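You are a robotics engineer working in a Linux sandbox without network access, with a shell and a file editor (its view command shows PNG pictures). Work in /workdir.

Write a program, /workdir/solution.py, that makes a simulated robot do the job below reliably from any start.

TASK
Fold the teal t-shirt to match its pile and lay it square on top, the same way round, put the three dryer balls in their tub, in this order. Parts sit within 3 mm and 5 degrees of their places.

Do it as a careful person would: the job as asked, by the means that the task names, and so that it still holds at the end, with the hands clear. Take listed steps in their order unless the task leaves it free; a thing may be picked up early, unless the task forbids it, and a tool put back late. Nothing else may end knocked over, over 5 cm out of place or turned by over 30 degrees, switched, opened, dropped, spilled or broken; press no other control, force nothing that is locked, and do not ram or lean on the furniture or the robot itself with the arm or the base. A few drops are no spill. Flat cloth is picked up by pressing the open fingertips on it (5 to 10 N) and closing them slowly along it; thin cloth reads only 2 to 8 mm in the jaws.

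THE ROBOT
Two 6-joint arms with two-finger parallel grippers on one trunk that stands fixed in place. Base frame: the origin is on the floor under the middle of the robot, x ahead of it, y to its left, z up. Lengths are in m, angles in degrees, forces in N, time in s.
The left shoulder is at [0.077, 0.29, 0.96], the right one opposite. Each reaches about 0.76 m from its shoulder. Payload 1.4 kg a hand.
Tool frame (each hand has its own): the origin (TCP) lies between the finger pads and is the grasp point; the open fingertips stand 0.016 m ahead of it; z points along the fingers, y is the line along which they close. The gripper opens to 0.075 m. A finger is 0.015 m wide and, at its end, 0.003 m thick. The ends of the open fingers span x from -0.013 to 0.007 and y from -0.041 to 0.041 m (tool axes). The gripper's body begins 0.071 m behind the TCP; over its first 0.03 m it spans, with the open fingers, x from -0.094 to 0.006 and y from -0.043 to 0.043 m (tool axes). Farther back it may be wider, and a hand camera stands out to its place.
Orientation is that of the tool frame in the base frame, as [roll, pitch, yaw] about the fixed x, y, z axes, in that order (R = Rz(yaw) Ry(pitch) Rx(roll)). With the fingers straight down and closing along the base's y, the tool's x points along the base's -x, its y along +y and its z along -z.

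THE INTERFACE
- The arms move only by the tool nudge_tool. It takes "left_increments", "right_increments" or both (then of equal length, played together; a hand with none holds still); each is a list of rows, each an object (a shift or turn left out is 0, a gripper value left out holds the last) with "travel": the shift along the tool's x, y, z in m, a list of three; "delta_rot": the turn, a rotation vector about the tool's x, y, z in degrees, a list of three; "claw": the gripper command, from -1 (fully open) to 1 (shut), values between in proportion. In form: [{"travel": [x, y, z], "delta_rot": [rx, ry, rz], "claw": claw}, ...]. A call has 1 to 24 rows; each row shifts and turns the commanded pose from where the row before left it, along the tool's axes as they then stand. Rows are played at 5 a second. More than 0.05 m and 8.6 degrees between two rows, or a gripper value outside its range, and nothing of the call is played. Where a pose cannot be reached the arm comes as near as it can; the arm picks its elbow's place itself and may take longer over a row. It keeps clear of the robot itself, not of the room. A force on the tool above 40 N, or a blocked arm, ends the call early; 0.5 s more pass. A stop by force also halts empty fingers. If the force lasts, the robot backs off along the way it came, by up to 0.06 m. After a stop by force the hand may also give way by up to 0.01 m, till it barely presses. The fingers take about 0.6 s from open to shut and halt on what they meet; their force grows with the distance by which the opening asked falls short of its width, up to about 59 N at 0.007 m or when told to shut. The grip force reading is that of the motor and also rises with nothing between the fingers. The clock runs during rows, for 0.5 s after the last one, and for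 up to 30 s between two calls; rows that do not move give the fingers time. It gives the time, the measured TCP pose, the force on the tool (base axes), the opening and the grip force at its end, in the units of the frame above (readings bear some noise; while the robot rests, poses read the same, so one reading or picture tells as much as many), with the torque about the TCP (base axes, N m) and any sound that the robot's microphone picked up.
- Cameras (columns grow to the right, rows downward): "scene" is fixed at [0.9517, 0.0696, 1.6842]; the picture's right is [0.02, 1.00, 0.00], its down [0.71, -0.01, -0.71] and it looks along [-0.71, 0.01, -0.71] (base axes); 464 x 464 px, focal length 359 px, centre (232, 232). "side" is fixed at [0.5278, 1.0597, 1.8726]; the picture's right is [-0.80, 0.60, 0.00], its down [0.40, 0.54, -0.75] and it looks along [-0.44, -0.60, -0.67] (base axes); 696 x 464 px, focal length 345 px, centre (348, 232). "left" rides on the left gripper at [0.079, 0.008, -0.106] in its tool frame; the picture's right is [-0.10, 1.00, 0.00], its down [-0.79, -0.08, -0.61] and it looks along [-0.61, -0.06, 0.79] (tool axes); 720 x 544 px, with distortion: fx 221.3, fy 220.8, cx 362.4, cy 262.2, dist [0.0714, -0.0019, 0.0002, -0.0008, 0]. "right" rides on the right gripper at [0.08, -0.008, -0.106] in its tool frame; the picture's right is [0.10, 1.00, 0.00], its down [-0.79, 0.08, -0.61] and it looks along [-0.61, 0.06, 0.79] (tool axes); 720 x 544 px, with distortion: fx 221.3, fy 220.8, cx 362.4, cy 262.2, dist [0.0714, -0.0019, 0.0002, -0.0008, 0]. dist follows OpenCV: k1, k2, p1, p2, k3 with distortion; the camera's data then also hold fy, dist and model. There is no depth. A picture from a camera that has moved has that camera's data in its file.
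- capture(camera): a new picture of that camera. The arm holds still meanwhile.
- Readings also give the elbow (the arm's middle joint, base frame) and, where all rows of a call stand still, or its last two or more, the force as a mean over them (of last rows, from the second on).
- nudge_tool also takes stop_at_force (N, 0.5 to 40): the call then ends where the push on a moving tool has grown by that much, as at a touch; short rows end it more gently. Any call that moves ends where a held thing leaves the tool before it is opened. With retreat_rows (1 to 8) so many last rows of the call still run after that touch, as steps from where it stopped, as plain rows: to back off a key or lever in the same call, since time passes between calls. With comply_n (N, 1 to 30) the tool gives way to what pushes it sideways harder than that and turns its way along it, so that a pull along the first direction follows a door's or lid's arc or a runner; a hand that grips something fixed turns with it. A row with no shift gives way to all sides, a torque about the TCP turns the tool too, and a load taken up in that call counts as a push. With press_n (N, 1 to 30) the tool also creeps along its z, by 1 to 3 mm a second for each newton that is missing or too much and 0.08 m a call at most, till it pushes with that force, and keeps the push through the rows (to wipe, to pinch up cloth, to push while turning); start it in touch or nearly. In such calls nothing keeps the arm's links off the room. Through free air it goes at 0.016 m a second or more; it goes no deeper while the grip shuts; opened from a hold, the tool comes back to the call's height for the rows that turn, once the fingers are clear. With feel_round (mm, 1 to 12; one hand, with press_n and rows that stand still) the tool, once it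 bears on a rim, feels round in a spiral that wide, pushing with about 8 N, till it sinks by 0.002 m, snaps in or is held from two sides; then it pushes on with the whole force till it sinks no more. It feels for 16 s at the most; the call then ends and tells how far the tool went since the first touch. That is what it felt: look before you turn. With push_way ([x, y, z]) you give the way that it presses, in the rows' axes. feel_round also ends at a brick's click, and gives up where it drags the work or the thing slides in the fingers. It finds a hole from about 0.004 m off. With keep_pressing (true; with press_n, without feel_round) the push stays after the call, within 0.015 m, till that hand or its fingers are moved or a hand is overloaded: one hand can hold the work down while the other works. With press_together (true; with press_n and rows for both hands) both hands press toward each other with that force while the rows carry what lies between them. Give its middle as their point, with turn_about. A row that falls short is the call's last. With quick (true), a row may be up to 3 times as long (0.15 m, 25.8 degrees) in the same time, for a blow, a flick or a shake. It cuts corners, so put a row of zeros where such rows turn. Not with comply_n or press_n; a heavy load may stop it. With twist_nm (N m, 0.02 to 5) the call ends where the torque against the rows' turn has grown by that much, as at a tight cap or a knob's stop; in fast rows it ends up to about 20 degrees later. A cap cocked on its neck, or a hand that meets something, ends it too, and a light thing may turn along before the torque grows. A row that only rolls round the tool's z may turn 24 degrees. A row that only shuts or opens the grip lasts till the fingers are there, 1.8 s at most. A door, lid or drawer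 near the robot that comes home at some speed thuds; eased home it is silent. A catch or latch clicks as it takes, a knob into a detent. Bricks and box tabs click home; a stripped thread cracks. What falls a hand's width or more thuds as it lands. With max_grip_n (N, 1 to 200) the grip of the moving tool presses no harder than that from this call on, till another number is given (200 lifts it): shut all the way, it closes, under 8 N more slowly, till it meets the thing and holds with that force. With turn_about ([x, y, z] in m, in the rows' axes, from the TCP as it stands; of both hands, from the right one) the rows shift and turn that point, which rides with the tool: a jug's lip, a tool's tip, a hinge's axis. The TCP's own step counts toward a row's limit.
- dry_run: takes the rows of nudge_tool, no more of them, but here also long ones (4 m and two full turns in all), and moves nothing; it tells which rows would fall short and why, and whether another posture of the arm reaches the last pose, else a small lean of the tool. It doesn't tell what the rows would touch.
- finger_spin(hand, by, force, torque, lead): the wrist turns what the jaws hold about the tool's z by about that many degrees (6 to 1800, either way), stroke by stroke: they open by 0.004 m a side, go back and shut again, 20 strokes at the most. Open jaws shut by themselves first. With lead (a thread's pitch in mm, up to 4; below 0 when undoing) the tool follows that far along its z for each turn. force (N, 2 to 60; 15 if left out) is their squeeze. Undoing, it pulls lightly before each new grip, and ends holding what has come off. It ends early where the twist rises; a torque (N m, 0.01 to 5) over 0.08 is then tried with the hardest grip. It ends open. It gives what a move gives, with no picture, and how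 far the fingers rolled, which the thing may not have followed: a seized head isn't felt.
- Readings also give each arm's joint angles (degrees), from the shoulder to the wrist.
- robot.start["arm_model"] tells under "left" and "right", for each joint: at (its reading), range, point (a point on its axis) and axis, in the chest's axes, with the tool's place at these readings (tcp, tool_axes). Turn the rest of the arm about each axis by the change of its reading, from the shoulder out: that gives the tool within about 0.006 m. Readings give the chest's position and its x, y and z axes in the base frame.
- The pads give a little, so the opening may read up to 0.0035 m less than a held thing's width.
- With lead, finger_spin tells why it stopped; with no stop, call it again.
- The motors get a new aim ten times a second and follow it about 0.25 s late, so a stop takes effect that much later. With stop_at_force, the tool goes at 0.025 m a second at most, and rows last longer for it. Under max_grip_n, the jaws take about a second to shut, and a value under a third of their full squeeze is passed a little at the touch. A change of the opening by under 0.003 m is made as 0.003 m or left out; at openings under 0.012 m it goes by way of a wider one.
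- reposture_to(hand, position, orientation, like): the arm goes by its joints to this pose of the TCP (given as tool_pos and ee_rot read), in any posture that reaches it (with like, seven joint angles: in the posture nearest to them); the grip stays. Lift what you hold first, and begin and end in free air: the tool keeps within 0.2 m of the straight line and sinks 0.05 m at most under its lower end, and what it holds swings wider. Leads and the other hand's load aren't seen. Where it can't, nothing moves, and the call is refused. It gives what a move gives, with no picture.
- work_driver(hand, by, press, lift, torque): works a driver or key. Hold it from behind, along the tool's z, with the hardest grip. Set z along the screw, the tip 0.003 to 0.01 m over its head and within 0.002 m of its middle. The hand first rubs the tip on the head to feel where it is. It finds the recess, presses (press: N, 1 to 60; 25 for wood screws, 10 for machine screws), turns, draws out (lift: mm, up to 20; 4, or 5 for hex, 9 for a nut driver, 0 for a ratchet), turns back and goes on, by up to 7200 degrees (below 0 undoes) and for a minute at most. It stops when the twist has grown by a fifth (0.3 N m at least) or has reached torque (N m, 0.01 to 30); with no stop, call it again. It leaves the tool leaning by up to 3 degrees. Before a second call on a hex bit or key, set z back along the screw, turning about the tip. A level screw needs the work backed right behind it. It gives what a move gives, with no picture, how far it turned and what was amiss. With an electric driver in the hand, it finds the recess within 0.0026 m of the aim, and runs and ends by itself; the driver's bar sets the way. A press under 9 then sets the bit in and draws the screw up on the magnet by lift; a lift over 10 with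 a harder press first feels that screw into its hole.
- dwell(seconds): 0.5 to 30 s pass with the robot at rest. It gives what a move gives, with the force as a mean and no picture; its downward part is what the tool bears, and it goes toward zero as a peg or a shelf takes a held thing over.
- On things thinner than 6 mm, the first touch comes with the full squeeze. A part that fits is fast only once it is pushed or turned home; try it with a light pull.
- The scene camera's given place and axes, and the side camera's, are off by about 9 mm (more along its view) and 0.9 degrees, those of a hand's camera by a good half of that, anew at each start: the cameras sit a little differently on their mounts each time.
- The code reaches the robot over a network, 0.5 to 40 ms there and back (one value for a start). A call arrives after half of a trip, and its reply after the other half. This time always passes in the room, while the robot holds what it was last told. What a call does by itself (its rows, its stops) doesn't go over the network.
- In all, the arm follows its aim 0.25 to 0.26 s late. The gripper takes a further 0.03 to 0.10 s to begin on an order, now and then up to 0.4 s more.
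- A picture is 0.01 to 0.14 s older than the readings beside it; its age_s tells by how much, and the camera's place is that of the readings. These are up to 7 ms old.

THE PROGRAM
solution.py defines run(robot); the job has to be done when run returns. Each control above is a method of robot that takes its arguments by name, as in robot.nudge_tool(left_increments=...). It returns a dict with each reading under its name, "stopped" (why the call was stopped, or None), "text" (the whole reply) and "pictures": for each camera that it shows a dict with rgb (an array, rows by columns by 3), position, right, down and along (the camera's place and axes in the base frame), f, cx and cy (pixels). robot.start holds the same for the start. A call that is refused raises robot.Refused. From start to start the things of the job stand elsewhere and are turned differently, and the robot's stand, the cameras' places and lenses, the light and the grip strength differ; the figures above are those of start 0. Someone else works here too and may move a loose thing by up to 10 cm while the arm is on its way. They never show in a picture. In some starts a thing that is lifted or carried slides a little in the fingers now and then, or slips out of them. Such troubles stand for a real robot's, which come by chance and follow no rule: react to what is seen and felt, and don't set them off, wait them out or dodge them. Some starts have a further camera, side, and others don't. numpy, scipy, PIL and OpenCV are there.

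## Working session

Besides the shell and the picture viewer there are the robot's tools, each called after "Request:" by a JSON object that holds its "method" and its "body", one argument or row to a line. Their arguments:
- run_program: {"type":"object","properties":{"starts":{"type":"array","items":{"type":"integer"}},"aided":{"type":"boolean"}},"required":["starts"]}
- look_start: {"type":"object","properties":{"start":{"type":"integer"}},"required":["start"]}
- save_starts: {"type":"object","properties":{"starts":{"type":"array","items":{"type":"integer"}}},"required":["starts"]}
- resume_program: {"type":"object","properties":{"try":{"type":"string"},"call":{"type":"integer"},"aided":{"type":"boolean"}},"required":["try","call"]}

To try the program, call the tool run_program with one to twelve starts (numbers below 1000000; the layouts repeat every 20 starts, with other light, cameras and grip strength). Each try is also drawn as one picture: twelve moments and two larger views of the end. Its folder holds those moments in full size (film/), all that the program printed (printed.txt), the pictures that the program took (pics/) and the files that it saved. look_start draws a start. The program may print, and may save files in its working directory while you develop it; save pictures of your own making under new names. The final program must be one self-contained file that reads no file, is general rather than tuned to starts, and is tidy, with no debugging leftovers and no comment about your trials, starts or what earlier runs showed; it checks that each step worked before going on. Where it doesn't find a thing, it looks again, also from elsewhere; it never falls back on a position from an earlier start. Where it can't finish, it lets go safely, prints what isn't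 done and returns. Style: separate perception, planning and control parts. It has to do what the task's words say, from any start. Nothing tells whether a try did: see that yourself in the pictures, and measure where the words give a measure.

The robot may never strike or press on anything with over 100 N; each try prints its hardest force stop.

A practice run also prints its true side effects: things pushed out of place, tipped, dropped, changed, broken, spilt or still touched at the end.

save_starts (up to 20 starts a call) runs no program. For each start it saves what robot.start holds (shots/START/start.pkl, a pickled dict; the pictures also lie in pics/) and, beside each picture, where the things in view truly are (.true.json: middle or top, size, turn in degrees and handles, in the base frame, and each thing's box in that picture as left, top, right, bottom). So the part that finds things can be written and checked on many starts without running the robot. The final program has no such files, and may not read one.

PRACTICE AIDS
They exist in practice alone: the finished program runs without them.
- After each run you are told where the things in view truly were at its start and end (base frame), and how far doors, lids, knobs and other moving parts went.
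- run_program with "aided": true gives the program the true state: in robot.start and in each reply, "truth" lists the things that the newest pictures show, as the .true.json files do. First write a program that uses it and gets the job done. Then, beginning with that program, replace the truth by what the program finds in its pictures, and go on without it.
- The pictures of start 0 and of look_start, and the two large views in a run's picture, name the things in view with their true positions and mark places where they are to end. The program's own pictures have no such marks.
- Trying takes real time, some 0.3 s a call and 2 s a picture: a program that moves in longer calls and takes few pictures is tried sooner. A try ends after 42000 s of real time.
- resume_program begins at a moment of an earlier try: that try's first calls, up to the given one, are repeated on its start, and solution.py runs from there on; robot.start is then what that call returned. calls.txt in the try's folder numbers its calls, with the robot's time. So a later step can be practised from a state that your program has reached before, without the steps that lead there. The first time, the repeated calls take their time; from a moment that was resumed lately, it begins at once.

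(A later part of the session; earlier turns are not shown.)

```bash
cd /workdir; cat src/40_control.py src/50_handling.py
```

```text
# ======================================================================================
# Control: the arms and their fingers
# ======================================================================================

FULL_OPENING = 0.075


def claw_for(opening):
    return float(np.clip(1 - 2 * opening / FULL_OPENING, -1, 1))


class Arms:
    """Moves the hands to places in the base frame, keeping track of the poses they were last told."""

    def __init__(self, robot):
        self.robot = robot
        self.reading = robot.start
        self.aim = {hand: (self.place(hand), self.turn(hand)) for hand in HANDS}
        self.wish = {hand: self.turn(hand) for hand in HANDS}

    @property
    def time(self):
        return self.reading["t"]

    def place(self, hand):
        return np.array(self.reading[f"{hand}_tool_pos"], float)

    def turn(self, hand):
        return Rotation.from_euler("xyz", self.reading[f"{hand}_ee_rot"], degrees=True)

    def opening(self, hand):
        return self.reading[f"{hand}_gripper_width"]

    def lag(self, hand):
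        """How far the hand stands off the place it was told."""
        return self.place(hand) - self.aim[hand][0]

    def spheres(self, hand):
        return np.column_stack([hand_spheres(self.place(hand), self.turn(hand).as_matrix()), HAND_SPHERES[:, 3]])

    def plan(self, paths, speed):
        """Rows for paths of places, or of (place, attitude); a place alone keeps the attitude."""
        full = {}
        for hand, path in paths.items():
            full[hand], wish = [], self.wish[hand]
            for point in path:
                place, wish = point if isinstance(point, tuple) else (point, wish)
                full[hand].append((np.array(place, float), wish))
        legs = len(next(iter(full.values())))
        poses, quick = plan_rows({hand: (*self.aim[hand], self.wish[hand]) for hand in paths}, full,
                                 np.broadcast_to(speed, legs))
        rows = {}
        for hand, (places, turns) in poses.items():
            before = Rotation.concatenate([self.aim[hand][1], turns])[:-1].inv()
            travels = before.apply(np.diff(np.vstack([self.aim[hand][0], places]), axis=0))
            rows[hand] = [{"travel": travel.tolist(), "delta_rot": turn.tolist()}
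                          for travel, turn in zip(travels, (before * turns).as_rotvec(degrees=True))]
        return rows, poses, {hand: path[-1][1] for hand, path in full.items()}, quick

    def move(self, paths, speed=0.5, opening=None, rest=0, **options):
        rows, poses, wishes, quick = self.plan(paths, speed)
        count = len(next(iter(rows.values())))
        for hand in rows:
            if opening is not None:
                rows[hand][0]["claw"] = claw_for(opening)
            rows[hand] += [{"travel": [0.0, 0.0, 0.0]}] * rest
        if quick:
            options["quick"] = True
        for first in range(0, count + rest, 24):
            self.send({hand: rows[hand][first:first + 24] for hand in rows}, **options)
            last = min(first + 24, count) - 1
            for hand, (places, turns) in poses.items():
                self.aim[hand] = places[last], turns[last]
        self.wish.update(wishes)

    def grip(self, hands, opening, **options):
        self.send({hand: [{"claw": claw_for(opening)}] for hand in hands}, **options)

    def wait(self, seconds):
        self.reading = self.robot.dwell(seconds=seconds)

    def send(self, rows, **options):
        try:
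            self.reading = self.robot.nudge_tool(**{f"{hand}_increments": rows[hand] for hand in rows}, **options)
        except self.robot.Refused as refusal:
            raise Trouble(f"a move was refused: {refusal}") from refusal
        if self.reading["stopped"] or "out of reach" in self.reading["text"]:
            for hand in rows:
                self.aim[hand], self.wish[hand] = (self.place(hand), self.turn(hand)), self.turn(hand)
            raise Trouble(self.reading["stopped"] or "a hand fell short of its aim")


# ======================================================================================
# Control: looking about, and handling cloth
# ======================================================================================

# Poses (place, lean) from which a hand's camera shows the near and the far part of its side of the table.
LOOKOUTS = {"left": [((0.26, 0.22, 1.07), 19), ((0.42, 0.22, 1.07), 22)],
            "right": [((0.26, -0.36, 1.07), 19), ((0.42, -0.25, 1.07), 22)]}
FINGER_LENGTH = 0.016
HOVER = 0.07


class Bench:
    """The robot at its table: what it knows of the place, and the ways in which it handles cloth."""

    def __init__(self, robot):
        self.arms = Arms(robot)
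        self.eyes = Eyes(robot, self.arms)
        self.start_views = {hand: View(robot.start["pictures"][hand], self.arms.place(hand), self.arms.turn(hand),
                                       self.arms.opening(hand)) for hand in HANDS}
        self.table = self.pile = self.lay = None
        self.balls, self.holding = [], set()

    # Looking

    def go_to_lookouts(self, hands, index):
        self.arms.move({hand: [(LOOKOUTS[hand][index][0], attitude(0, LOOKOUTS[hand][index][1]))] for hand in hands},
                       0.7, opening=FULL_OPENING, rest=1)

    def survey(self):
        """Put the cameras right, and find the table, the pile and the balls."""
        views = {hand: [self.start_views[hand]] for hand in HANDS}
        for index in (1, 0):
            self.go_to_lookouts(HANDS, index)
            for hand in HANDS:
                views[hand].append(self.eyes.shoot(hand))
        for hand in HANDS:
            self.eyes.calibrate(hand, views[hand])
        both = views["left"][1:] + views["right"][1:]
        height = find_table_height(both)
        table, pile = find_table(both, height), find_pile(views["right"][1:], height + 0.03)
        if table is None or pile is None:
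            raise Trouble("the table with the balls, or the pile, is not in sight")
        rgb, seen = from_above(both, WORK_AREA, height)
        bare = places_of(WORK_AREA, morph(WORK_AREA, is_wood(rgb) & seen, cv2.MORPH_ERODE, 0.07))
        spot = bare[np.linalg.norm(bare - (0.4, 0.45), axis=1).argmin()]
        heights = self.feel_heights({"left": at(spot, height), "right": at(pile.middle, pile.height)})
        self.table = find_table(both + [views[hand][0] for hand in HANDS], heights["left"])
        self.pile = find_pile(views["right"][1:], heights["right"])
        self.balls = find_balls(views["right"][1:], self.table.height + 0.033)

    def feel_heights(self, places):
        """Lower the shut fingers onto surfaces that are about at these places; gives the surfaces' heights."""
        arms, heights = self.arms, {}
        arms.move({hand: [(place + (0, 0, 0.12), attitude(bearing(hand, place), 8)), place + (0, 0, 0.04)]
                   for hand, place in places.items()}, (0.5, 0.15), opening=0.02, rest=1)
        sag = {hand: arms.lag(hand)[2] for hand in places}
        for _ in range(12):
            arms.move({hand: [arms.aim[hand][0] - (0, 0, 0.007)] for hand in places if hand not in heights}, 0.035)
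            heights.update({hand: arms.place(hand)[2] - FINGER_LENGTH for hand in places
                            if hand not in heights and arms.lag(hand)[2] - sag[hand] > 0.007})
            if len(heights) == len(places):
                break
        arms.move({hand: [arms.aim[hand][0] + (0, 0, 0.12)] for hand in places}, 0.4)
        if len(heights) < len(places):
            raise Trouble("no surface where it was seen")
        return heights

    def shirt_in(self, views):
        cloths = [cloth for cloth in find_cloths(views, self.table.height + 0.004)
                  if distance(cloth.places.mean(0), self.pile.middle) > 0.14]
        if not cloths:
            raise Trouble("the shirt is not in sight")
        return cloths[0]

    def look_at_shirt(self):
        self.go_to_lookouts(HANDS, 0)
        views = [self.eyes.look("left")]
        self.go_to_lookouts(["left"], 1)
        return self.shirt_in(views + [self.eyes.look("left")])

    # Handling

    def obstacles(self, hand):
        spheres = [np.r_[ball, BALL_RADIUS] for ball in self.balls]
        return spheres + (list(self.arms.spheres(OTHER[hand])) if OTHER[hand] in self.holding else [])

    def tip(self, hand):
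        return self.arms.place(hand) + fingertip_offset(self.arms.turn(hand).as_matrix())

    def heading(self, hand):
        return heading_of(self.arms.turn(hand).apply([0, 1, 0])) - 90

    def pinch(self, grips, cloth, turns=None):
        """Take the cloth at these grips, after a closer look at each; gives the grips as they then were."""
        arms, floor, turns = self.arms, self.table.height, dict(turns or {})

        def over(hand, height):
            return at(grips[hand].between_fingers(turns[hand]), floor + height) - fingertip_offset(turns[hand].as_matrix())

        for hand in grips:
            others = [np.column_stack([hand_spheres(over(other, 0), turns[other].as_matrix()), HAND_SPHERES[:, 3]])
                      for other in turns if other != hand]
            turns[hand] = turns.get(hand) or pinch_attitude(hand, grips[hand], floor, self.obstacles(hand) + list(*others))
            if turns[hand] is None:
                raise Trouble(f"the {hand} hand cannot pinch at {grips[hand].edge.round(2)}")
        arms.move({hand: [(over(hand, 0.15), turns[hand]), over(hand, HOVER)] for hand in grips}, (0.6, 0.3),
                  opening=PINCH_OPENING, rest=1)
        grips = {hand: self.look_closer(hand, grip, cloth) for hand, grip in grips.items()}
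        arms.move({hand: [over(hand, 0.018), over(hand, -0.009)] for hand in grips}, (0.14, 0.034))
        self.holding |= set(grips)
        arms.grip(grips, 0.0)
        self.check_hold()
        return grips

    def look_closer(self, hand, grip, cloth):
        grid = Grid(grip.edge - 0.12, grip.edge + 0.12)
        near = find_cloths([self.eyes.look(hand)], self.table.height + 0.004, grid, 0.0005)
        if not near:
            raise Trouble("the shirt is no longer where it was")
        shift, misfit = find_shift(cloth, near[0], grip.edge)
        if misfit > 0.22:
            raise Trouble("the shirt is no longer where it was")
        return Grip(grip.edge + shift, grip.inward, grip.bite)

    def check_hold(self):
        empty = [hand for hand in self.holding if self.arms.opening(hand) < 0.0008]
        if empty:
            raise Trouble(f"the {empty[0]} hand holds no cloth")

    def carry(self, stations, speeds, headings, lean=0.0, **options):
        """Move the holding hands through stations, each a place for every hand's fingertips."""
        balls = [np.r_[ball, BALL_RADIUS] for ball in self.balls]
        self.arms.move({hand: [carry_pose(hand, station[hand], headings[hand], lean, self.table.height, balls)
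                               for station in stations] for hand in stations[0]}, speeds, **options)
        self.check_hold()

    def let_go(self, opening=0.03):
        arms, hands = self.arms, sorted(self.holding)
        self.holding = set()
        if hands:
            arms.grip(hands, opening)
            arms.move({hand: [arms.aim[hand][0] + (0, 0, 0.03), arms.aim[hand][0] + (0, 0, 0.12)] for hand in hands}, (0.15, 0.45))

    def trail_out(self):
        """Hang the shirt from the left hand and draw it out along the table, which leaves its lowest tip at the far end."""
        table = self.table
        first, last = np.array([table.near + 0.12, table.right + 0.02]), np.array([table.near + 0.19, table.left - 0.06])
        path = [at((self.tip("left")[:2] + first) / 2, table.height + 0.45), at(first, table.height + 0.6),
                at(last - (0, 0.04), table.height + 0.06), at(last, table.height + 0.02)]
        self.carry([{"left": place} for place in path], (0.45, 0.45, 0.3, 0.15), {"left": self.heading("left")})

    def hang(self, depth, widest):
        """Lift the shirt clear with both hands and draw it taut; gives the hands' span and their headings."""
        table, tips = self.table, {hand: self.tip(hand) for hand in HANDS}
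        across = (tips["left"] - tips["right"])[:2]
        headings = {hand: self.heading(hand) + 90 - heading_of(across) for hand in HANDS}
        span, height = float(np.linalg.norm(across)), table.height + depth + 0.05
        middle = np.array([table.near + 0.14, max(table.right + 0.23, table.right + 0.03 + widest / 2)])
        self.arms.move({hand: [self.arms.aim[hand][0] + (0, 0, 0.08)] for hand in HANDS}, 0.2)
        self.carry([pair_places(middle, span, 0, height)], 0.4, headings)
        while span < widest:
            span += 0.02
            self.carry([pair_places(middle, span, 0, height)], 0.1, headings)
            stretch = distance(self.tip("left"), self.tip("right"))
            if span - stretch > 0.014:
                span = stretch
                break
        return span, headings

    def lay_down(self, hung, start, end, side, depth, drop=0.012, speed=0.25):
        """Lay the hanging shirt on the table by drawing it from start to end, both measured ahead of the robot."""
        span, headings = hung
        way = np.sign(end - start)
        route = [(start, depth + 0.02), (end - 0.04 * way, drop + 0.05), (end, drop)]
        self.carry([pair_places(np.array([ahead, side]), span, 0, self.table.height + height) for ahead, height in route],
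                   (0.3, speed, 0.12), headings)
        self.lay = Lay(np.array([end, side]), span, np.array([-way, 0.0]))
```

```bash
cd /workdir; cat exp/b2.py tools/harness.py tools/mockrun.py tools/offline.py tools/build.py
```

```text
def truth_spread(bot,cloth,lay):
    t=bot.thing('teal t-shirt')
    if not t: return find_spread(cloth,lay)
    P=np.array(t[0]['own_corners']+[t[0]['neck']])[:,:2]; Q=np.array([(-HEM[0],0),HEM,SLEEVE_TIP,(-SLEEVE_TIP[0],SLEEVE_TIP[1]),(0,0.435)])
    cost=lambda g:min(np.minimum(np.linalg.norm(g.place(Q*(m,1))-P,axis=1),0.15)@[1,1,.6,.6,1] for m in(1,-1))/4.2
    G=sorted(spread_guesses(lay),key=cost); s=find_spread(cloth,lay,G[:12]); u=find_spread(cloth,lay)
    bot.note('spread truth: ov %.2f err %.3f dbl %d | blind: ov %.2f err %.3f dbl %d'%(s.overlap,cost(s),s.doubled,u.overlap,cost(u),u.doubled),'open',t[0].get('lies_open'),'print %.4f'%(cloth.printed.sum()*4e-6))
    return u if cost(u)<cost(s)+0.012 else s
def say_truth(bot,tag):
    t=bot.thing('teal t-shirt')
    if t: bot.note(tag,(np.array(t[0]['own_corners']+[t[0]['neck']])*100).round().astype(int).tolist(),t[0].get('lies_open'),t[0].get('top_z'))
class Exp(Bench):
    def __init__(s,bot): super().__init__(bot); s.bot=bot
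    def shots(s):
        for c in ('scene','side'):
            if c in s.bot.start['pictures']: s.bot.capture(camera=c)
    def look(s):
        s.cloth=s.look_at_shirt(); say_truth(s.bot,'seen'); return s.cloth
    def look_closer(s,hand,grip,cloth):
        g=super().look_closer(hand,grip,cloth); s.bot.note('closer',hand,g.edge.round(3),((g.edge-grip.edge)*1000).round()); return g
    def pinch(s,*a,**k):
        try: return super().pinch(*a,**k)
        finally: s.bot.note('pinched',[(h,s.arms.opening(h),(s.arms.lag(h)*1000).round().tolist()) for h in s.holding])
    def tips(s):
        cloth=s.look(); c=cloth.places.mean(0); rim=cloth.rim; rim=rim[(rim[:,0]<0.6)&(rim[:,0]>0.25)&((rim-c)[:,0]<0.03)]
        tip=rim[np.linalg.norm(rim-c,axis=1).argmax()]; grip=grip_at_tip(cloth,tip,tip-c,0.02)
        for k in range(4):
            s.pinch({'left':grip},cloth); s.trail_out()
            s.arms.move({'right':[((0.29,-0.03,1.05),attitude(20,16))]},0.7,rest=1); cloth=s.shirt_in([s.eyes.look('right')]); s.shots()
            grip=grip_farthest(cloth,s.arms.place('left')[:2]); n=distance(grip.edge,s.arms.place('left')[:2]); s.bot.note('trail %.3f'%n,grip.edge.round(3)); say_truth(s.bot,'trail')
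            if (n>0.49 or k>=1 and n>0.45 or k==3) and pinch_attitude('right',grip,s.table.height,s.obstacles('right')): break
            s.let_go(); s.go_to_lookouts(['right'],0)
        s.pinch({'right':grip},cloth); hung=s.hang(0.38,0.56); s.shots(); say_truth(s.bot,'hung %.3f'%hung[0]); s.lay_down(hung,0.19,0.57,max(0.23,hung[0]/2-0.02),0.33,0.03); s.let_go()
    def marks(s,kind,u):
        sp=s.spread; cloth=s.cloth; G=[]
        for m in (1,-1):
            if kind=='Sh':
                p=np.array([m*u,np.interp(u,[NECK[0],SHOULDER_SEAM[0],SLEEVE_TIP[0]],[NECK[1],SHOULDER_SEAM[1],SLEEVE_TIP[1]])]); G.append(grip_near(cloth,sp.place(p),bite=0.022))
            else:
                p,o=(np.array(HEM)*(m,1),(m,-1)) if kind=='Hem' else (np.array(SLEEVE_TIP)*(m,1),(m,0.2)); G.append(grip_at_tip(cloth,sp.place(p),sp.place(p)-sp.place(p-0.06*unit(o))))
        G.sort(key=lambda g:-g.edge[1]); return G
    def hold(s,kind,style,u=0.15):
        s.look(); s.spread=truth_spread(s.bot,s.cloth,s.lay); G=s.marks(kind,u); z=s.table.height
        if abs(G[0].edge[1]-G[1].edge[1])<0.1: G.sort(key=lambda g:-g.edge[0])
        for k in range(3):
            if kind=='Hem' and not pinch_attitude('right',G[1],z,s.obstacles('right')): G=[grip_near(s.cloth,g.edge+[-0.025,0.01*m]) for g,m in zip(G,(1,-1))]
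        if style=='twist': G=[Grip(g.edge+0.014*g.inward-0.022*left_of(g.inward),left_of(g.inward),0.044) for g in G]
        s.pinch(dict(zip(HANDS,G)),s.cloth); depth={'Sh':0.43-(u-0.15)*0.6,'Hem':0.44,'Sl':0.35}[kind]
        if style=='drag':
            st={h:s.tip(h) for h in HANDS}; d=0.215+s.lay.middle[0]*0+0.45-s.spread.place((0,0.))[0]; w={h:[d,0.004*k,0.03] for h,k in zip(HANDS,(1,-1))}
            s.carry([{h:st[h]+[0,0,0.025] for h in HANDS},{h:st[h]+w[h] for h in HANDS}],0.1,{h:s.heading(h) for h in HANDS})
            s.lay=Lay((s.tip('left')+s.tip('right'))[:2]/2,distance(s.tip('left'),s.tip('right')),np.array([-1.,0])); s.let_go(); return
        hung=s.hang(depth,{'Sh':2*u+0.01,'Hem':0.33,'Sl':0.52}[kind]); s.shots(); s.eyes.look('left'); say_truth(s.bot,'hung %.3f'%hung[0])
        span,hd=hung; side=0.16; P=lambda x,h:pair_places(np.array([x,side]),span,0,z+h); end=0.27 if kind=='Sh' else 0.24
        if style=='twist':
            hd={'left':hd['left']-90,'right':hd['right']+90}; s.carry([P(0.36,depth+0.05)],0.2,hd,rest=2); s.shots(); hung=span,hd; style='toward'
        if style=='away': s.lay_down(hung,0.19,0.58 if kind=='Sl' else 0.63,max(0.17,span/2-0.02),depth-0.03,0.035)
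        if style=='toward': s.lay_down(hung,0.69,end+0.01*(u>0.17),side,depth-0.02)
        if style=='edge': s.lay_down(hung,0.66,0.228,side,depth-0.02)
        if style=='fling':
            s.carry([P(0.27,depth+0.03)],0.3,hd,rest=1); end=end if kind=='Sh' else 0.28
            s.carry([P(0.62,depth),P(0.48,0.2),P(end+0.03,0.05),P(end,0.012)],(0.6,0.6,0.45,0.15),hd); s.lay=Lay(np.array([end,side]),span,np.array([1.,0]))
        if style=='swap':
            mid=lambda y,h:pair_places(np.array([0.41,y]),span,90,z+h); hd={h:hd[h]+45 for h in HANDS}
            s.carry([pair_places(np.array([0.40,0.15]),span,45,z+0.47),mid(0.2,0.45),mid(0.2,0.25),mid(0.05,0.06),mid(0.02,0.02)],0.3,hd); s.lay=Lay(np.array([0.41,0.02]),span,np.array([0,1.]))
        if style in('toward','fling','edge'): s.eyes.look('left')
        s.let_go()
    def fold_over(s,grips,side,w):
        f=s.frame; out=side*left_of(f.way); a=s.arms; grips=s.pinch(grips,s.cloth); paths={}
        for h,g in grips.items():
            d=(g.spot-f.middle)@out-w[h]; st=s.tip(h); tgt=g.spot-2*max(d,0.015)*out; paths[h]=fold_arc(st,tgt,s.table.height); s.bot.note('fold',h,g.spot.round(3),tgt.round(3))
        s.carry([{h:paths[h][i] for h in paths} for i in range(4)],0.16,{h:s.heading(h) for h in paths}); s.let_go(); s.look()
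    def sides(s,v):
        s.look(); sp=truth_spread(s.bot,s.cloth,s.lay); way=unit(sp.place((0,0.45))-sp.place((0,0.))); s.frame=f=Box(sp.place((0,0.225)),way,0.45,0.33,0.75)
        if way[0]>-0.8: raise Trouble('not collar near')
        for side in (1,-1):
            out=side*left_of(way)
            def sleeve(): return grip_at_tip(s.cloth,f.place(0.1,side*0.24),out,0.09)
            def hem():
                c=grip_at_tip(s.cloth,f.place(-0.225,side*0.165),out-way); g=grip_near(s.cloth,c.edge+0.03*way+0.01*out); return Grip(g.edge,-out,0.02)
            wh=(0.095,0.085)[v%2]; hs='right' if side==1 else 'left'
            if side==1 and v%4<2: s.fold_over({'right':sleeve(),'left':hem()},side,{'right':0.103,'left':wh})
            else:
                for k in ((0,1) if v%3 else (1,0)):
                    if k==0: s.fold_over({hs:sleeve()},side,{hs:0.103})
                    else: s.fold_over({'left':hem()},side,{'left':wh})
    def cross(s,v):
        cloth=s.cloth; b=box_around(cloth.places,(-1,0),0.75); a=s.arms; yaw=wrap(heading_of(b.way)-180); s.bot.note('strip',b); z=s.table.height
        G={h:grip_near(cloth,b.place(b.length/2,k*0.08)) for h,k in zip(HANDS,(-1,1))}; G={h:Grip(g.edge,-b.way,0.03) for h,g in G.items()}
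        G=s.pinch(G,cloth,{'left':attitude(yaw-90,18),'right':attitude(yaw+90,18)}); hd={'left':yaw-90,'right':yaw+90}
        mid=(G['left'].spot+G['right'].spot)/2; span=distance(G['left'].spot,G['right'].spot); hem=b.place(-b.length/2,0); l=(hem-mid)@-b.way; want=min(0.30,l)
        for hgt in np.arange(0.1,0.3,0.005):
            fl=0.2
            for _ in range(30): A=0.6*max(fl,0.01); fl=0.5*fl+0.5*(l-np.sqrt(hgt**2+2*A*hgt))
            if A*np.arccosh(1+hgt/A)+fl<want: break
        P=lambda d,h:pair_places(mid-d*b.way,span,yaw,z+h)
        s.carry([P(0,hgt)],0.2,hd,18,rest=1); s.eyes.look('left'); s.eyes.look('right'); say_truth(s.bot,'apex %.3f'%hgt); t=s.bot.thing('teal t-shirt')
        got=(np.array(t[0]['own_corners'])[:2,:2].mean(0)-mid)@-b.way if t else want; s.bot.note('hem want %.3f got %.3f'%(want,got)); got=np.clip(got,0.24,0.33)
        top=0.235; end=got+2*top+0.012-(l+0.03)-0.03; r=top-0.03
        s.carry([P(end-r,0.88*r),P(end-0.4*r,0.42*r),P(end,0.03)],0.16,hd,18); s.let_go(); s.look()
    def transport(s,v):
        cloth=s.cloth; b=box_around(cloth.places,(1,0),0.76); a=s.arms; yaw=heading_of(b.way); s.bot.note('packet',b); z=s.table.height
        s.go_to_lookouts(['right'],1); V=[s.eyes.look('right')]; s.go_to_lookouts(['right'],0); p=s.pile=find_pile(V+[s.eyes.look('right')],s.pile.height) or s.pile; py=heading_of(p.way); s.bot.note('pile',p)
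        if v%2==0:
            G={h:Grip(grip_near(cloth,b.place(-b.length/2,k*0.07)).edge,b.way,0.028) for h,k in zip(HANDS,(1,-1))}; hd={'left':-75,'right':75}; lean=18
        else:
            G={h:Grip(grip_near(cloth,b.place(-b.length/2+0.022,k*b.width/2)).edge,-k*left_of(b.way),0.026) for h,k in zip(HANDS,(1,-1))}; hd={'left':-20,'right':10}; lean=0
        G=s.pinch(G,cloth,{h:attitude(yaw+hd[h],lean) for h in HANDS}); mid=(G['left'].spot+G['right'].spot)/2; span=distance(G['left'].spot,G['right'].spot)+(0 if v%2==0 else 0.012)
        loc=b.local(mid); end=p.place(*loc); depth=b.length/2-loc[0]; top=p.height; hd={h:hd[h]+py for h in HANDS}
        P=lambda d,h:pair_places(end+d*p.way,span,py,top+h)
        far=next(d for d in np.arange(depth+0.02,0,-0.005) if distance(P(d,0)['left'][:2],SHOULDER['left'][:2])<0.765); s.bot.note('far %.3f depth %.3f'%(far,depth))
        s.carry([pair_places(mid+0.5*depth*b.way,span,yaw,z+0.8*depth),pair_places(mid+0.3*depth*b.way,span,yaw,top+depth+0.04),P(0.08,depth+0.04),P(far,depth+0.02)],(0.2,0.2,0.25,0.15),hd,lean); s.shots()
        s.carry([P(far,depth-0.02),P(0.35*far,0.5*depth),P(0.015,0.05),P(0,0.018)],0.12,hd,lean); s.let_go()
        s.go_to_lookouts(HANDS,1); s.eyes.look('right'); s.go_to_lookouts(HANDS,0); s.eyes.look('right'); s.shots(); s.bot.note(s.bot.thing('teal t-shirt'),s.bot.thing('folded teal t-shirt'))
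E_=[('Sl','edge'),('Hem','drag')]
SCRIPTS=[[('Sh','toward'),('Sh','toward')],[('Sh','fling'),('Sh','fling',0.19)],E_,[('Sl','away'),('Hem','away'),('Sh','twist',0.12)],
         [('Sh','away'),('Hem','away')]+E_,E_+[('Sh','toward')],[('Sh','edge',0.2),('Hem','drag')],[('Sl','edge'),('Hem','swap'),('Hem','away')]+E_,
         E_+[('Sh','twist',0.11)],[('Sh','edge',0.2),('Hem','away')],[('Sl','fling'),('Hem','away'),('Sh','edge',0.2),('Hem','drag')],E_]
def main(bot):
    e=Exp(bot); v=bot.number%12; e.survey(); bot.note(e.table,e.pile,np.round(e.balls,3).tolist())
    steps=[('tips',)]+[('hold',*a) for a in SCRIPTS[v]]+[('sides',v),('cross',v),('transport',v//2)]
    for name,*a in steps:
        for attempt in range(2):
            bot.note('==',name,*a,'min %.0f'%((time.time()-bot.t0)/60))
            try: getattr(e,name)(*a); break
            except Trouble as t:
                bot.note('TROUBLE',t); high=e.holding and max(e.arms.place(h)[2] for h in e.holding)>0.9
                if high:
                    if len(e.holding)==2 and min(e.arms.opening(h) for h in HANDS)>0.0008: e.lay_down((distance(e.tip('left'),e.tip('right')),{'left':0,'right':0}),0.3,0.5,0.2,0.3,0.05)
                    else: e.arms.move({h:[at(np.clip(e.arms.aim[h][0][:2],(0.35,-0.02),(0.5,0.5)),0.85)] for h in e.holding},0.3)
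                e.let_go()
                if high and name=='hold': e.tips()
                elif name!='tips': e.look()
def run(robot):
    bot=Logged(robot,95)
    try: main(bot)
    except BaseException: bot.note(traceback.format_exc()); print('failed')
    print('min %.0f'%((time.time()-bot.t0)/60))
import os, sys, time, pickle, traceback
class Late(BaseException): pass
class Logged:
    "records every call in log.pkl"
    def __init__(s,robot,minutes=None):
        s.robot=robot; s.start=robot.start; s.Refused=robot.Refused; s.n=0; s.t0=time.time(); s.minutes=minutes
        s.truth=robot.start.get('truth'); s.now=robot.start.get('t',0); s.f=open('log.pkl','wb'); s.txt=open('notes.txt','w')
        tag=os.path.basename(os.getcwd()); s.number=int(tag.split('start')[1].split('_')[0]) if 'start' in tag else 0
        s.dump({'name':'start',**{a:b for a,b in robot.start.items() if a!='pictures'}})
    def dump(s,e): pickle.dump(e,s.f); s.f.flush()
    def note(s,*a): print(f'{s.n} t={s.now:.0f}',*a,file=s.txt,flush=True)
    def thing(s,name): return [t for t in s.truth if t['name']==name]
    def __getattr__(s,name):
        def call(**k):
            if s.minutes and time.time()-s.t0>60*s.minutes: s.minutes=None; raise Late()
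            t=time.time(); r=getattr(s.robot,name)(**k); s.n+=1
            e={a:b for a,b in r.items() if a!='pictures'}; f=sys._getframe(1); st=[]
            while f and len(st)<8: st.append(f.f_code.co_name); f=f.f_back
            e.update(name=name,args=k,real=time.time()-t,n=s.n,stack=st[::-1])
            if name=='capture': e['cam']={a:b for a,b in r['pictures'][k['camera']].items() if a!='rgb'}
            if r.get('truth'): s.truth=r['truth']
            s.now=r.get('t',s.now); s.dump(e); return r
        return call
"mockrun.py exp|final N [N..]: run on the mock, film in view/m<N>.png"
import sys,os
exec(open('/workdir/tools/offline.py').read()); exec(open('/workdir/tools/mock.py').read()); exec(open('/workdir/tools/harness.py').read())
if sys.argv[1]!='final': exec(compile(open(f'/workdir/exp/{sys.argv[1]}.py').read(),sys.argv[1],'exec'))
for n in map(int,sys.argv[2:]):
    d=f'/tmp/mock/m_start{n}'; os.makedirs(d,exist_ok=True); os.chdir(d); t=time.time()
    r=MockRobot(n,os.environ.get('STATE','heap'),[float(x) for x in os.environ.get('SLIPS','').split()])
    moves=[]; _m=Arms.move
    def rec(s,paths,*a,**k): moves.append(({h:[(np.array(q[0]).tolist(),q[1].as_quat().tolist()) if isinstance(q,tuple) else q.tolist() for q in p] for h,p in paths.items()},a,k,sys._getframe(2).f_code.co_name)); return _m(s,paths,*a,**k)
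    Arms.move=rec; run(r); Arms.move=_m; r.snap('end'); pickle.dump(moves,open('moves.pkl','wb'))
    print(n,'real %.0f sim %.0f awake %.0f'%(time.time()-t,r.t,r.awake),r.warn)
    if os.path.exists('notes.txt'): os.system("grep -A14 -E 'Traceback' notes.txt; grep TROUBLE notes.txt")
    mont([f for f,_ in r.film],6,f'/workdir/view/m{n}.png',0.45,[l for _,l in r.film])
"offline access to logged runs, with the current src"
import sys,glob,pickle,os,time; sys.path.insert(0,'/workdir/tools')
exec(compile(''.join(open(f).read() for f in sorted(glob.glob('/workdir/src/*.py'))),'src','exec'))
from mont import mont
np.set_printoptions(precision=3,suppress=True,linewidth=200)
def load(d):
    L=[]; f=open(d+'/log.pkl','rb')
    while True:
        try: L.append(pickle.load(f))
        except Exception: return L
def raw_views(d,hand=None):
    out=[]; last=None; F=iter(sorted([f for f in glob.glob(d+'/pics/*.png') if '/000_' not in f],key=lambda f:int(os.path.basename(f).split('_')[0])))
    for e in load(d):
        if e['name']=='capture': f=next(F)
        if 'left_tool_pos' in e: last=e
        if e['name']=='capture' and e['args']['camera'] in HANDS and hand in(None,e['args']['camera']):
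            h=e['args']['camera']; pic=dict(e['cam'],rgb=cv2.imread(f)[:,:,::-1])
            v=View(pic,np.array(last[h+'_tool_pos']),Rotation.from_euler('xyz',last[h+'_ee_rot'],degrees=True),last[h+'_gripper_width']); v.hand=h; v.n=e['n']; v.stack=e['stack']; v.truth=e.get('truth'); out.append(v)
    return out
def views(d,ncal=4):
    eyes=Eyes(None,None); V=raw_views(d)
    for h in HANDS:
        W=[v for v in V if v.hand==h]; eyes.calibrate(h,W[:ncal])
        for v in W[ncal:]:
            v.correct(eyes.mount_error[h],find_tilt(v,Rotation.from_rotvec(eyes.arm_swing(h,v).apply(eyes.usual_tilt[h])),4.0))
    return V
def show(rgb): return np.ascontiguousarray(rgb[::-1,::-1,::-1] if rgb.ndim==3 else (rgb[::-1,::-1]*255).astype(np.uint8))

def views005(st):
    d=f'/workdir/runs/005_start{st}/'; eyes=Eyes(None,None); V=[]
    for e in pickle.load(open(d+'log.pkl','rb')):
        if e['name']=='capture' and e['args']['camera'] in HANDS:
            h=e['args']['camera']; r=e['read']; v=View(dict(e['cam'],rgb=cv2.imread(d+e['file'])[:,:,::-1]),np.array(r[h+'_tool_pos']),Rotation.from_euler('xyz',r[h+'_ee_rot'],degrees=True),r[h+'_gripper_width']); v.hand=h; v.note=e['note']; V.append(v)
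    for h in HANDS:
        W=[v for v in V if v.hand==h]; eyes.calibrate(h,W[:5])
        for v in W[5:]: v.correct(eyes.mount_error[h],find_tilt(v,Rotation.from_rotvec(eyes.arm_swing(h,v).apply(eyes.usual_tilt[h])),4.0))
    return V
"""build.py [exp file]: src/*.py (+ dev harness + experiment) -> solution.py"""
import sys,glob
t=''.join(open(f).read() for f in sorted(glob.glob('/workdir/src/*.py')))
if len(sys.argv)>1:
    t+='\n\n'+open('/workdir/tools/harness.py').read()
    for f in sys.argv[1:]: t+='\n\n'+open(f).read()
open('/workdir/solution.py','w').write(t); compile(t,'solution.py','exec'); print(len(t.split('\n')),'lines')
```

```bash
cd /workdir; cat tools/mock.py; ls runs; ls view | head -80
```

```text
"""Offline stand-in for the robot: kinematics, one-layer cloth, flat renderer. exec after src."""
from scipy.spatial import Delaunay
import scipy.sparse as sp
M_HALF=np.array([(0,0),(0.165,0),(0.165,0.27),(0.215,0.25),(0.26,0.343),(0.15,0.42),(0.07,0.45),(0.04,0.437),(0,0.433)])
M_POLY=np.vstack([M_HALF,(M_HALF[1:-1]*[-1,1])[::-1]])
class MockCloth:
    def __init__(s,rng):
        pts=[]
        for a,b in zip(M_POLY,np.roll(M_POLY,-1,0)):
            n=max(1,round(np.linalg.norm(b-a)/0.022)); pts+=list(a+(b-a)*np.arange(n)[:,None]/n)
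        c=M_POLY.astype(np.float32)
        for j,v in enumerate(np.arange(0.019,0.45,0.019)):
            for u in np.arange(-0.264,0.27,0.022)+0.011*(j%2):
                if cv2.pointPolygonTest(c,(u,v),True)>0.012: pts.append((u,v))
        s.uv=uv=np.array(pts); T=Delaunay(uv).simplices
        e1,e2=uv[T[:,1]]-uv[T[:,0]],uv[T[:,2]]-uv[T[:,0]]; ar=e1[:,0]*e2[:,1]-e1[:,1]*e2[:,0]
        s.T=T=T[np.array([cv2.pointPolygonTest(c,tuple(uv[t].mean(0)),True)>0 for t in T])&(ar>1e-6)]
        E={}
        for t in T:
            for i in range(3): E.setdefault(tuple(sorted((t[i],t[(i+1)%3]))),[]).append(t[(i+2)%3])
        e=np.array(list(E)); n=len(uv); s.n=n
        s.D=sp.csr_matrix((np.r_[np.ones(len(e)),-np.ones(len(e))],(np.r_[0:len(e),0:len(e)],np.r_[e[:,0],e[:,1]])),(len(e),n)); s.Dt=s.D.T.tocsr()
        s.rest=np.linalg.norm(s.D@uv,axis=1); s.k=120.; B=np.zeros((n,n))
        for (a,b),o in E.items():
            if len(o)==2:
                idx=[a,b,*o]; w=np.linalg.svd(np.vstack([uv[idx].T,np.ones(4)*0.02]))[2][-1]; B[np.ix_(idx,idx)]+=np.outer(w,w)
        s.B=sp.csr_matrix(700*B); s.pins={}
        s.v=np.zeros((n,3)); s.landed=np.zeros(n); s.t=0; s.pile=None; s.quiet=0; s.r=np.zeros((n,3))
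        s.corners=[np.linalg.norm(uv-q,axis=1).argmin() for q in ((-0.165,0),(0.165,0),(0.26,0.343),(-0.26,0.343))]; s.neck=np.linalg.norm(uv-(0,0.433),axis=1).argmin()
        m=uv[T].mean(1); s.duck=(np.hypot(m[:,0]/0.045,(m[:,1]-0.235)/0.04)<1)
    def put(s,at_,ang,up):
        q=(s.uv-[0,0.225])*[1 if up else -1,1]; w=way_of(ang); s.x=np.c_[at_+q[:,1:]*w-q[:,:1]*left_of(w),np.full(s.n,0.742)]
    def heap(s,rng,at_):
        R=Rotation.random(random_state=rng.integers(1e6)); w=way_of(rng.uniform(0,360)); q=(s.uv-[0,0.225])@np.c_[w,left_of(w)]
        s.x=np.c_[at_[0]+0.03*np.sin(q[:,0]*25),at_[1]+q[:,0],1.1+q[:,1]]; i=rng.integers(s.n); s.pins={'h':np.array([i])}; p=s.x[i].copy(); top=np.r_[at_,1.35]
        for k in range(400): s.step({'h':p+(top-p)*min(1,k/80)-[0,0,0.55*max(0,k-200)/200]})
        s.pins={}
        for k in range(60): s.step({})
        s.x[:,:2]+=at_-s.x[:,:2].mean(0)
    def factor(s): pass
    def floor(s,x):
        f=np.where((x[:,0]>0.22)&(abs(x[:,1])<0.6)&(x[:,2]>0.715),0.742,0.0)
        if s.pile is not None:
            l=abs(s.pile.local(x)); f=np.where((l[:,0]<s.pile.length/2+0.005)&(l[:,1]<s.pile.width/2+0.005)&(x[:,2]>0.76),0.783,f)
        return f
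    def step(s,targets,dt=0.01):
        s.t+=dt; n=10; h=dt/n; x=s.x; v=s.v; f=s.floor(x); pv={k:(targets[k]-x[i])/dt for k,i in s.pins.items()}
        for it in range(n):
            d=s.D@x; l=np.sqrt((d*d).sum(1))+1e-9; dv=s.D@v; rate=(dv*d).sum(1)/l
            a=-(s.Dt@(d*((3e5*np.clip(l-s.rest,-0.0006,0.01)+60*rate)/l)[:,None]))-s.B@(x+0.004*v)-1.2*v; a[:,2]-=9.81; v+=a*h
            push=np.maximum(np.minimum(f-x[:,2],0)/h-v[:,2],0); v[:,2]+=push; v[:,:2]*=np.maximum(0,1-0.7*push/(np.hypot(v[:,0],v[:,1])+1e-12))[:,None]
            for k,i in s.pins.items(): v[i]=pv[k]
            x+=v*h
        x[:,2]=np.maximum(x[:,2],f); side=(x[:,2]<0.715)&(x[:,0]>0.218); x[side,0]=0.218; v[side,0]=0; s.landed[x[:,2]>f+0.012]=s.t
class MockRobot:
    class Refused(Exception): pass
    def __init__(s,seed,state='heap',slips=()):
        s.rng=rng=np.random.default_rng(seed); s.t=0; s.awake=0; s.cloth=c=MockCloth(rng); s.warn=[]; s.film=[]; s.slips=list(slips); s.calls=0
        s.pile=c.pile=Box(np.array([rng.uniform(0.368,0.427),rng.uniform(-0.388,-0.365)]),way_of(rng.uniform(-7,8)),0.228,0.202,0.781)
        if state=='heap': c.heap(rng,np.array([0.42,0.21]))
        else: c.put(np.array([0.45,0.19]),180+rng.uniform(-4,4),state=='up')
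        s.balls=[np.array(b) for b in ((0.55,-0.11,0.773),(0.535,-0.19,0.773),(0.47,-0.13,0.773))]; s.tub=np.array([0.675,-0.15]); s.held={}
        s.cmd={'left':[np.array([0.306,0.137,0.986]),attitude()],'right':[np.array([0.254,-0.477,0.985]),attitude()]}; s.w={h:0.075 for h in HANDS}; s.claw={h:-1 for h in HANDS}
        s.pos={h:s.cmd[h][0].copy() for h in HANDS}; s.still=9; u,v=np.meshgrid(np.arange(720)+0.5,np.arange(544)+0.5)
        K=np.array([[221.3,0,362.4],[0,220.8,262.2],[0,0,1]]); s.dist=[0.0714,-0.0019,0,0,0]
        s.flat=np.c_[cv2.undistortPoints(np.c_[u.ravel(),v.ravel()].reshape(-1,1,2),K,np.array(s.dist)).reshape(-1,2),np.ones(u.size)].astype(np.float32)
        s.start=s.read(); s.start['pictures']={h:s.render(h) for h in HANDS}
    def say(s,m):
        if m not in [w[1] for w in s.warn[-6:]]: s.warn.append((round(s.t,1),m))
    def truth(s):
        c=s.cloth; return [dict(name='teal t-shirt',own_corners=c.x[c.corners].round(3).tolist(),neck=c.x[c.neck].round(3).tolist(),centre=c.x.mean(0).round(3).tolist(),lies_open=0,top_z=0.75)]+[dict(name='dryer ball',centre=b.tolist()) for b in s.balls]+[dict(name='folded teal t-shirt',centre=[*s.pile.middle,0.771],yaw=heading_of(s.pile.way)-90,size=[0.215,0.244,0.021])]
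    def read(s,stopped=None,text=''):
        r=dict(t=round(s.t,2),stopped=stopped,text=text,pictures={},truth=s.truth())
        for h in HANDS: r.update({h+'_tool_pos':s.pos[h].round(4).tolist(),h+'_ee_rot':s.cmd[h][1].as_euler('xyz',degrees=True).tolist(),h+'_gripper_width':s.w[h],h+'_force':(600*(s.pos[h]-s.cmd[h][0])).tolist(),h+'_finger_force':0})
        return r
    def tip(s,h): return s.pos[h]+fingertip_offset(s.cmd[h][1].as_matrix())
    def settle(s):
        for h in HANDS:
            p,R=s.cmd[h]; s.pos[h]=p.copy(); t=s.tip(h); l=abs(s.pile.local(t)); fl=0.781 if l[0]<0.114 and l[1]<0.101 else 0.741 if t[0]>0.22 else 0
            if fl-t[2]>0.03: s.say(h+' presses hard')
            s.pos[h][2]+=max(0,fl-t[2])
        c=s.cloth
        if len(c.pins)==2:
            g=np.linalg.norm(c.uv[c.pins['left']][:,None]-c.uv[c.pins['right']],axis=-1).min()*1.04; d=s.tip('left')-s.tip('right'); ex=np.linalg.norm(d)-g
            if ex>0: s.pos['left']-=unit(d)*ex/2; s.pos['right']+=unit(d)*ex/2
            if ex>0.05: s.say('overstretched')
        S={h:hand_spheres(s.pos[h],s.cmd[h][1].as_matrix()) for h in HANDS}; r=HAND_SPHERES[:,3]
        if (np.linalg.norm(S['left'][:,None]-S['right'],axis=-1)-r[:,None]-r).min()<0: s.say('hands meet')
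        for h in HANDS:
            l=abs(s.pile.local(S[h])); fl=np.where((l[:,0]<0.13)&(l[:,1]<0.12),0.781,np.where(S[h][:,0]>0.2,0.74,0))
            if (S[h][:,2]-r<fl).any(): s.say(h+' body on table/pile')
            for i,b in enumerate(s.balls):
                if s.held.get(h)!=i and min((np.linalg.norm(S[h]-b,axis=1)-r).min(),np.linalg.norm(s.tip(h)-b)+(1 if s.w[h]>0.055 else 0))<0.025: s.say(h+' hits ball')
            o=OTHER[h]; w=S[o][-1]; el=(SHOULDER[o]+w)/2+[0,0,np.sqrt(max(0.26**2-(distance(w,SHOULDER[o])/2)**2,0))]
            arm=np.vstack([np.linspace(SHOULDER[o],el,6),np.linspace(el,w,6)])
            if (np.linalg.norm(S[h][:,None]-arm,axis=-1)-r[:,None]).min()<0.045: s.say(h+' hand meets other arm')
            if h in s.held: s.balls[s.held[h]]=s.pos[h].copy()
    def run_for(s,secs,before=None):
        s.settle(); c=s.cloth; now={h:s.tip(h) for h in HANDS}; before=before or now; n=round(secs/0.01)
        for i in range(n):
            s.t+=0.01; s.still=0 if c.pins else s.still+0.01
            if s.still<1.0:
                s.awake+=0.01; c.step({h:before[h]+(now[h]-before[h])*(i+1)/n for h in c.pins})
        if c.pins:
            for b in s.balls:
                if np.linalg.norm(c.x-b,axis=1).min()<0.025: s.say('cloth on ball')
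    def jaw(s,h,claw):
        want=(1-claw)/2*0.075; c=s.cloth; old=s.w[h]
        if want>old+0.002:
            if h in c.pins: del c.pins[h]; c.factor()
            if h in s.held: b=s.balls[s.held.pop(h)]; b[2]=0.776
            s.w[h]=want
        elif want<old and h not in c.pins and h not in s.held:
            s.w[h]=want; t=s.tip(h); j=s.cmd[h][1].apply([0,1,0]); d=c.x-t; a=d@j; side=np.linalg.norm((d-a[:,None]*j)[:,:2],axis=1)
            for i,b in enumerate(s.balls):
                if distance(b,s.pos[h])<0.018 and want<0.045: s.held[h]=i; s.w[h]=0.0485
            got=np.flatnonzero((abs(a)<old/2+0.004)&(side<0.0125)&(d[:,2]>-0.005)&(d[:,2]<0.06))
            if want<0.004 and len(got):
                c.pins[h]=got; c.factor(); s.w[h]=0.004; s.drag={**getattr(s,'drag',{}),h:c.x[got].mean(0)}; return True
    def nudge_tool(s,left_increments=None,right_increments=None,quick=False,**o):
        rows={h:r for h,r in zip(HANDS,(left_increments,right_increments)) if r}; n={len(r) for r in rows.values()}; s.calls+=1
        if len(n)!=1 or not 1<=max(n)<=24: raise s.Refused('row count')
        for r in sum(rows.values(),[]):
            if np.linalg.norm(r.get('travel',0))>0.05*(3 if quick else 1) or np.linalg.norm(r.get('delta_rot',0))>8.6*(3 if quick else 1) or abs(r.get('claw',0))>1: raise s.Refused(f'row too long {r}')
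        for i in range(max(n)):
            before={h:s.tip(h) for h in HANDS}; secs=0.2
            for h in rows:
                r=rows[h][i]; p,R=s.cmd[h]; p=p+R.apply(r.get('travel',[0,0,0])); R=R*Rotation.from_rotvec(r.get('delta_rot',[0,0,0]),degrees=True)
                if reach_margin(h,p,R.as_matrix())<-2.5: s.say(f'{h} out of reach {p.round(2)}'); s.run_for(0.5); return s.read(None,'out of reach')
                s.cmd[h]=[p,R]
                if 'claw' in r:
                    if s.jaw(h,r['claw']): before[h]=s.drag[h]
                    if 'travel' not in r: secs=1.8 if r['claw']>0.9 else 0.8
            s.run_for(secs,before)
            if s.slips and s.awake>s.slips[0] and s.cloth.pins and min(s.pos[h][2] for h in s.cloth.pins)>0.8:
                s.slips.pop(0); h=s.rng.choice(list(s.cloth.pins)); del s.cloth.pins[h]; s.cloth.factor(); s.w[h]=0.0; s.say('SLIP '+h)
                s.run_for(0.5); return s.read('the held thing left the tool')
        s.run_for(0.5); return s.read()
    def dwell(s,seconds): s.run_for(seconds); return s.read()
    def top(s,g,lo=0,hi=9):
        c=s.cloth; im=np.zeros(g.shape+(3,),np.uint8); P=((c.x[:,:2]-g.low)[:,::-1]/g.step*8).astype(np.int32); z=c.x[c.T,2].mean(1)
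        e1,e2=c.x[c.T[:,1]]-c.x[c.T[:,0]],c.x[c.T[:,2]]-c.x[c.T[:,0]]; up=e1[:,0]*e2[:,1]-e1[:,1]*e2[:,0]>0
        for i in np.argsort(c.landed[c.T].mean(1)+z*0.01):
            if lo<z[i]<hi: cv2.fillConvexPoly(im,P[c.T[i]],(245,245,245) if up[i] and c.duck[i] else (70,170,160) if up[i] else (50,130,122),shift=3)
        return im
    def layers(s):
        g=WORK_AREA; P=g.points(0)[...,:2]; x,y=P[...,0],P[...,1]; A=np.full(g.shape+(3,),(130,128,128),np.uint8); A[(x>0.22)&(x<0.84)&(abs(y)<0.6)]=(222,182,128)
        A[(x>0.425)&(x<0.755)&(y>-0.23)&(y<-0.07)]=(200,192,168); A[np.hypot(x-0.71,y+0.4)<0.11]=(170,70,60)
        t=s.top(g,0.6,0.775); A[t.any(-1)]=t[t.any(-1)]
        B=np.zeros_like(A); B[g.paint(s.pile.corners())]=(70,170,160); B[np.linalg.norm(P-s.pile.place(-0.085,0),axis=-1)<0.028]=245
        t=s.top(g,0.775,0.82); B[t.any(-1)]=t[t.any(-1)]; B[(abs(x-s.tub[0])<0.07)&(abs(y-s.tub[1])<0.065)]=(225,225,225)
        return A,B
    def render(s,h):
        p,R=s.pos[h],s.cmd[h][1]; k=1 if h=='left' else -1; pos=p+R.apply([0.079,0.008*k,-0.106]); al=unit([-0.61,-0.06*k,0.79]); ri=unit([-0.1*k,1,0]); ri=unit(ri-al*(ri@al)); ax=R.apply(np.array([ri,np.cross(al,ri),al]))
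        rays=s.flat@ax.astype(np.float32); im=np.full((544,720,3),(120,128,150),np.uint8); g=WORK_AREA
        for layer,z in zip(s.layers(),(0.742,0.782)):
            t=np.where(rays[:,2]<-0.02,(z-pos[2])/np.minimum(rays[:,2],-0.02),99); q=((pos[:2]+rays[:,:2]*t[:,None]-g.low)/g.step).reshape(544,720,2).astype(np.float32)
            o=cv2.remap(layer,q[...,1],q[...,0],cv2.INTER_NEAREST); im[o.any(-1)]=o[o.any(-1)]
        un=rays/np.linalg.norm(rays,axis=1,keepdims=True)
        for b in s.balls: d=b-pos; im[((un@d)>np.sqrt(max(d@d-0.0235**2,0))).reshape(544,720)]=(95,55,140)
        pic=dict(rgb=im,position=pos.tolist(),right=ax[0].tolist(),down=ax[1].tolist(),along=ax[2].tolist(),f=221.3,fy=220.8,cx=362.4,cy=262.2,dist=s.dist,age_s=0.05)
        for tip,side in zip(View(pic,p,R,s.w[h]).fingertips(),(-1,1)): cv2.fillPoly(im,[np.round(tip+np.array([(0,0),(120,120),(120,320),(-10,320)])*(side,1)).astype(np.int32)],(25,25,25))
        pic['rgb']=cv2.GaussianBlur(im,(0,0),0.8); return pic
    def snap(s,label=''):
        A,B=s.layers(); A[B.any(-1)]=B[B.any(-1)]; t=s.top(WORK_AREA,0.82); A[t.any(-1)]=t[t.any(-1)]//2+90
        for h in HANDS: cv2.circle(A,tuple(int(q) for q in WORK_AREA.cell(s.tip(h))[::-1]),5,(255,0,0) if h=='left' else (0,0,255),-1 if s.w[h]<0.02 else 1)
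        for b in s.balls: cv2.circle(A,tuple(int(q) for q in WORK_AREA.cell(b)[::-1]),12,(95,55,140),-1)
        if not s.film or np.abs(s.last-s.cloth.x).max()>0.02 or label: s.film.append((np.ascontiguousarray(A[::-1,::-1,::-1][20:,30:-60]),f'{s.t:.0f} {label}')); s.last=s.cloth.x.copy()
    def capture(s,camera):
        s.snap()
        return dict(stopped=None,text='taken',truth=s.truth(),pictures={camera:s.render(camera if camera in HANDS else 'left')})
002_start1
003_start0
005_start0
005_start1
005_start10
005_start13
005_start14
005_start15
005_start17
005_start2
005_start4
005_start5
005_start6
005_start8
006_start0
006_start1
006_start2
006_start3
006_start7
006_start9
007_start11
007_start14
a.png
all.png
b.png
m0.png
m1.png
m10.png
m11.png
m2.png
m3.png
m4.png
m5.png
m6.png
m7.png
m8.png
m9.png
```

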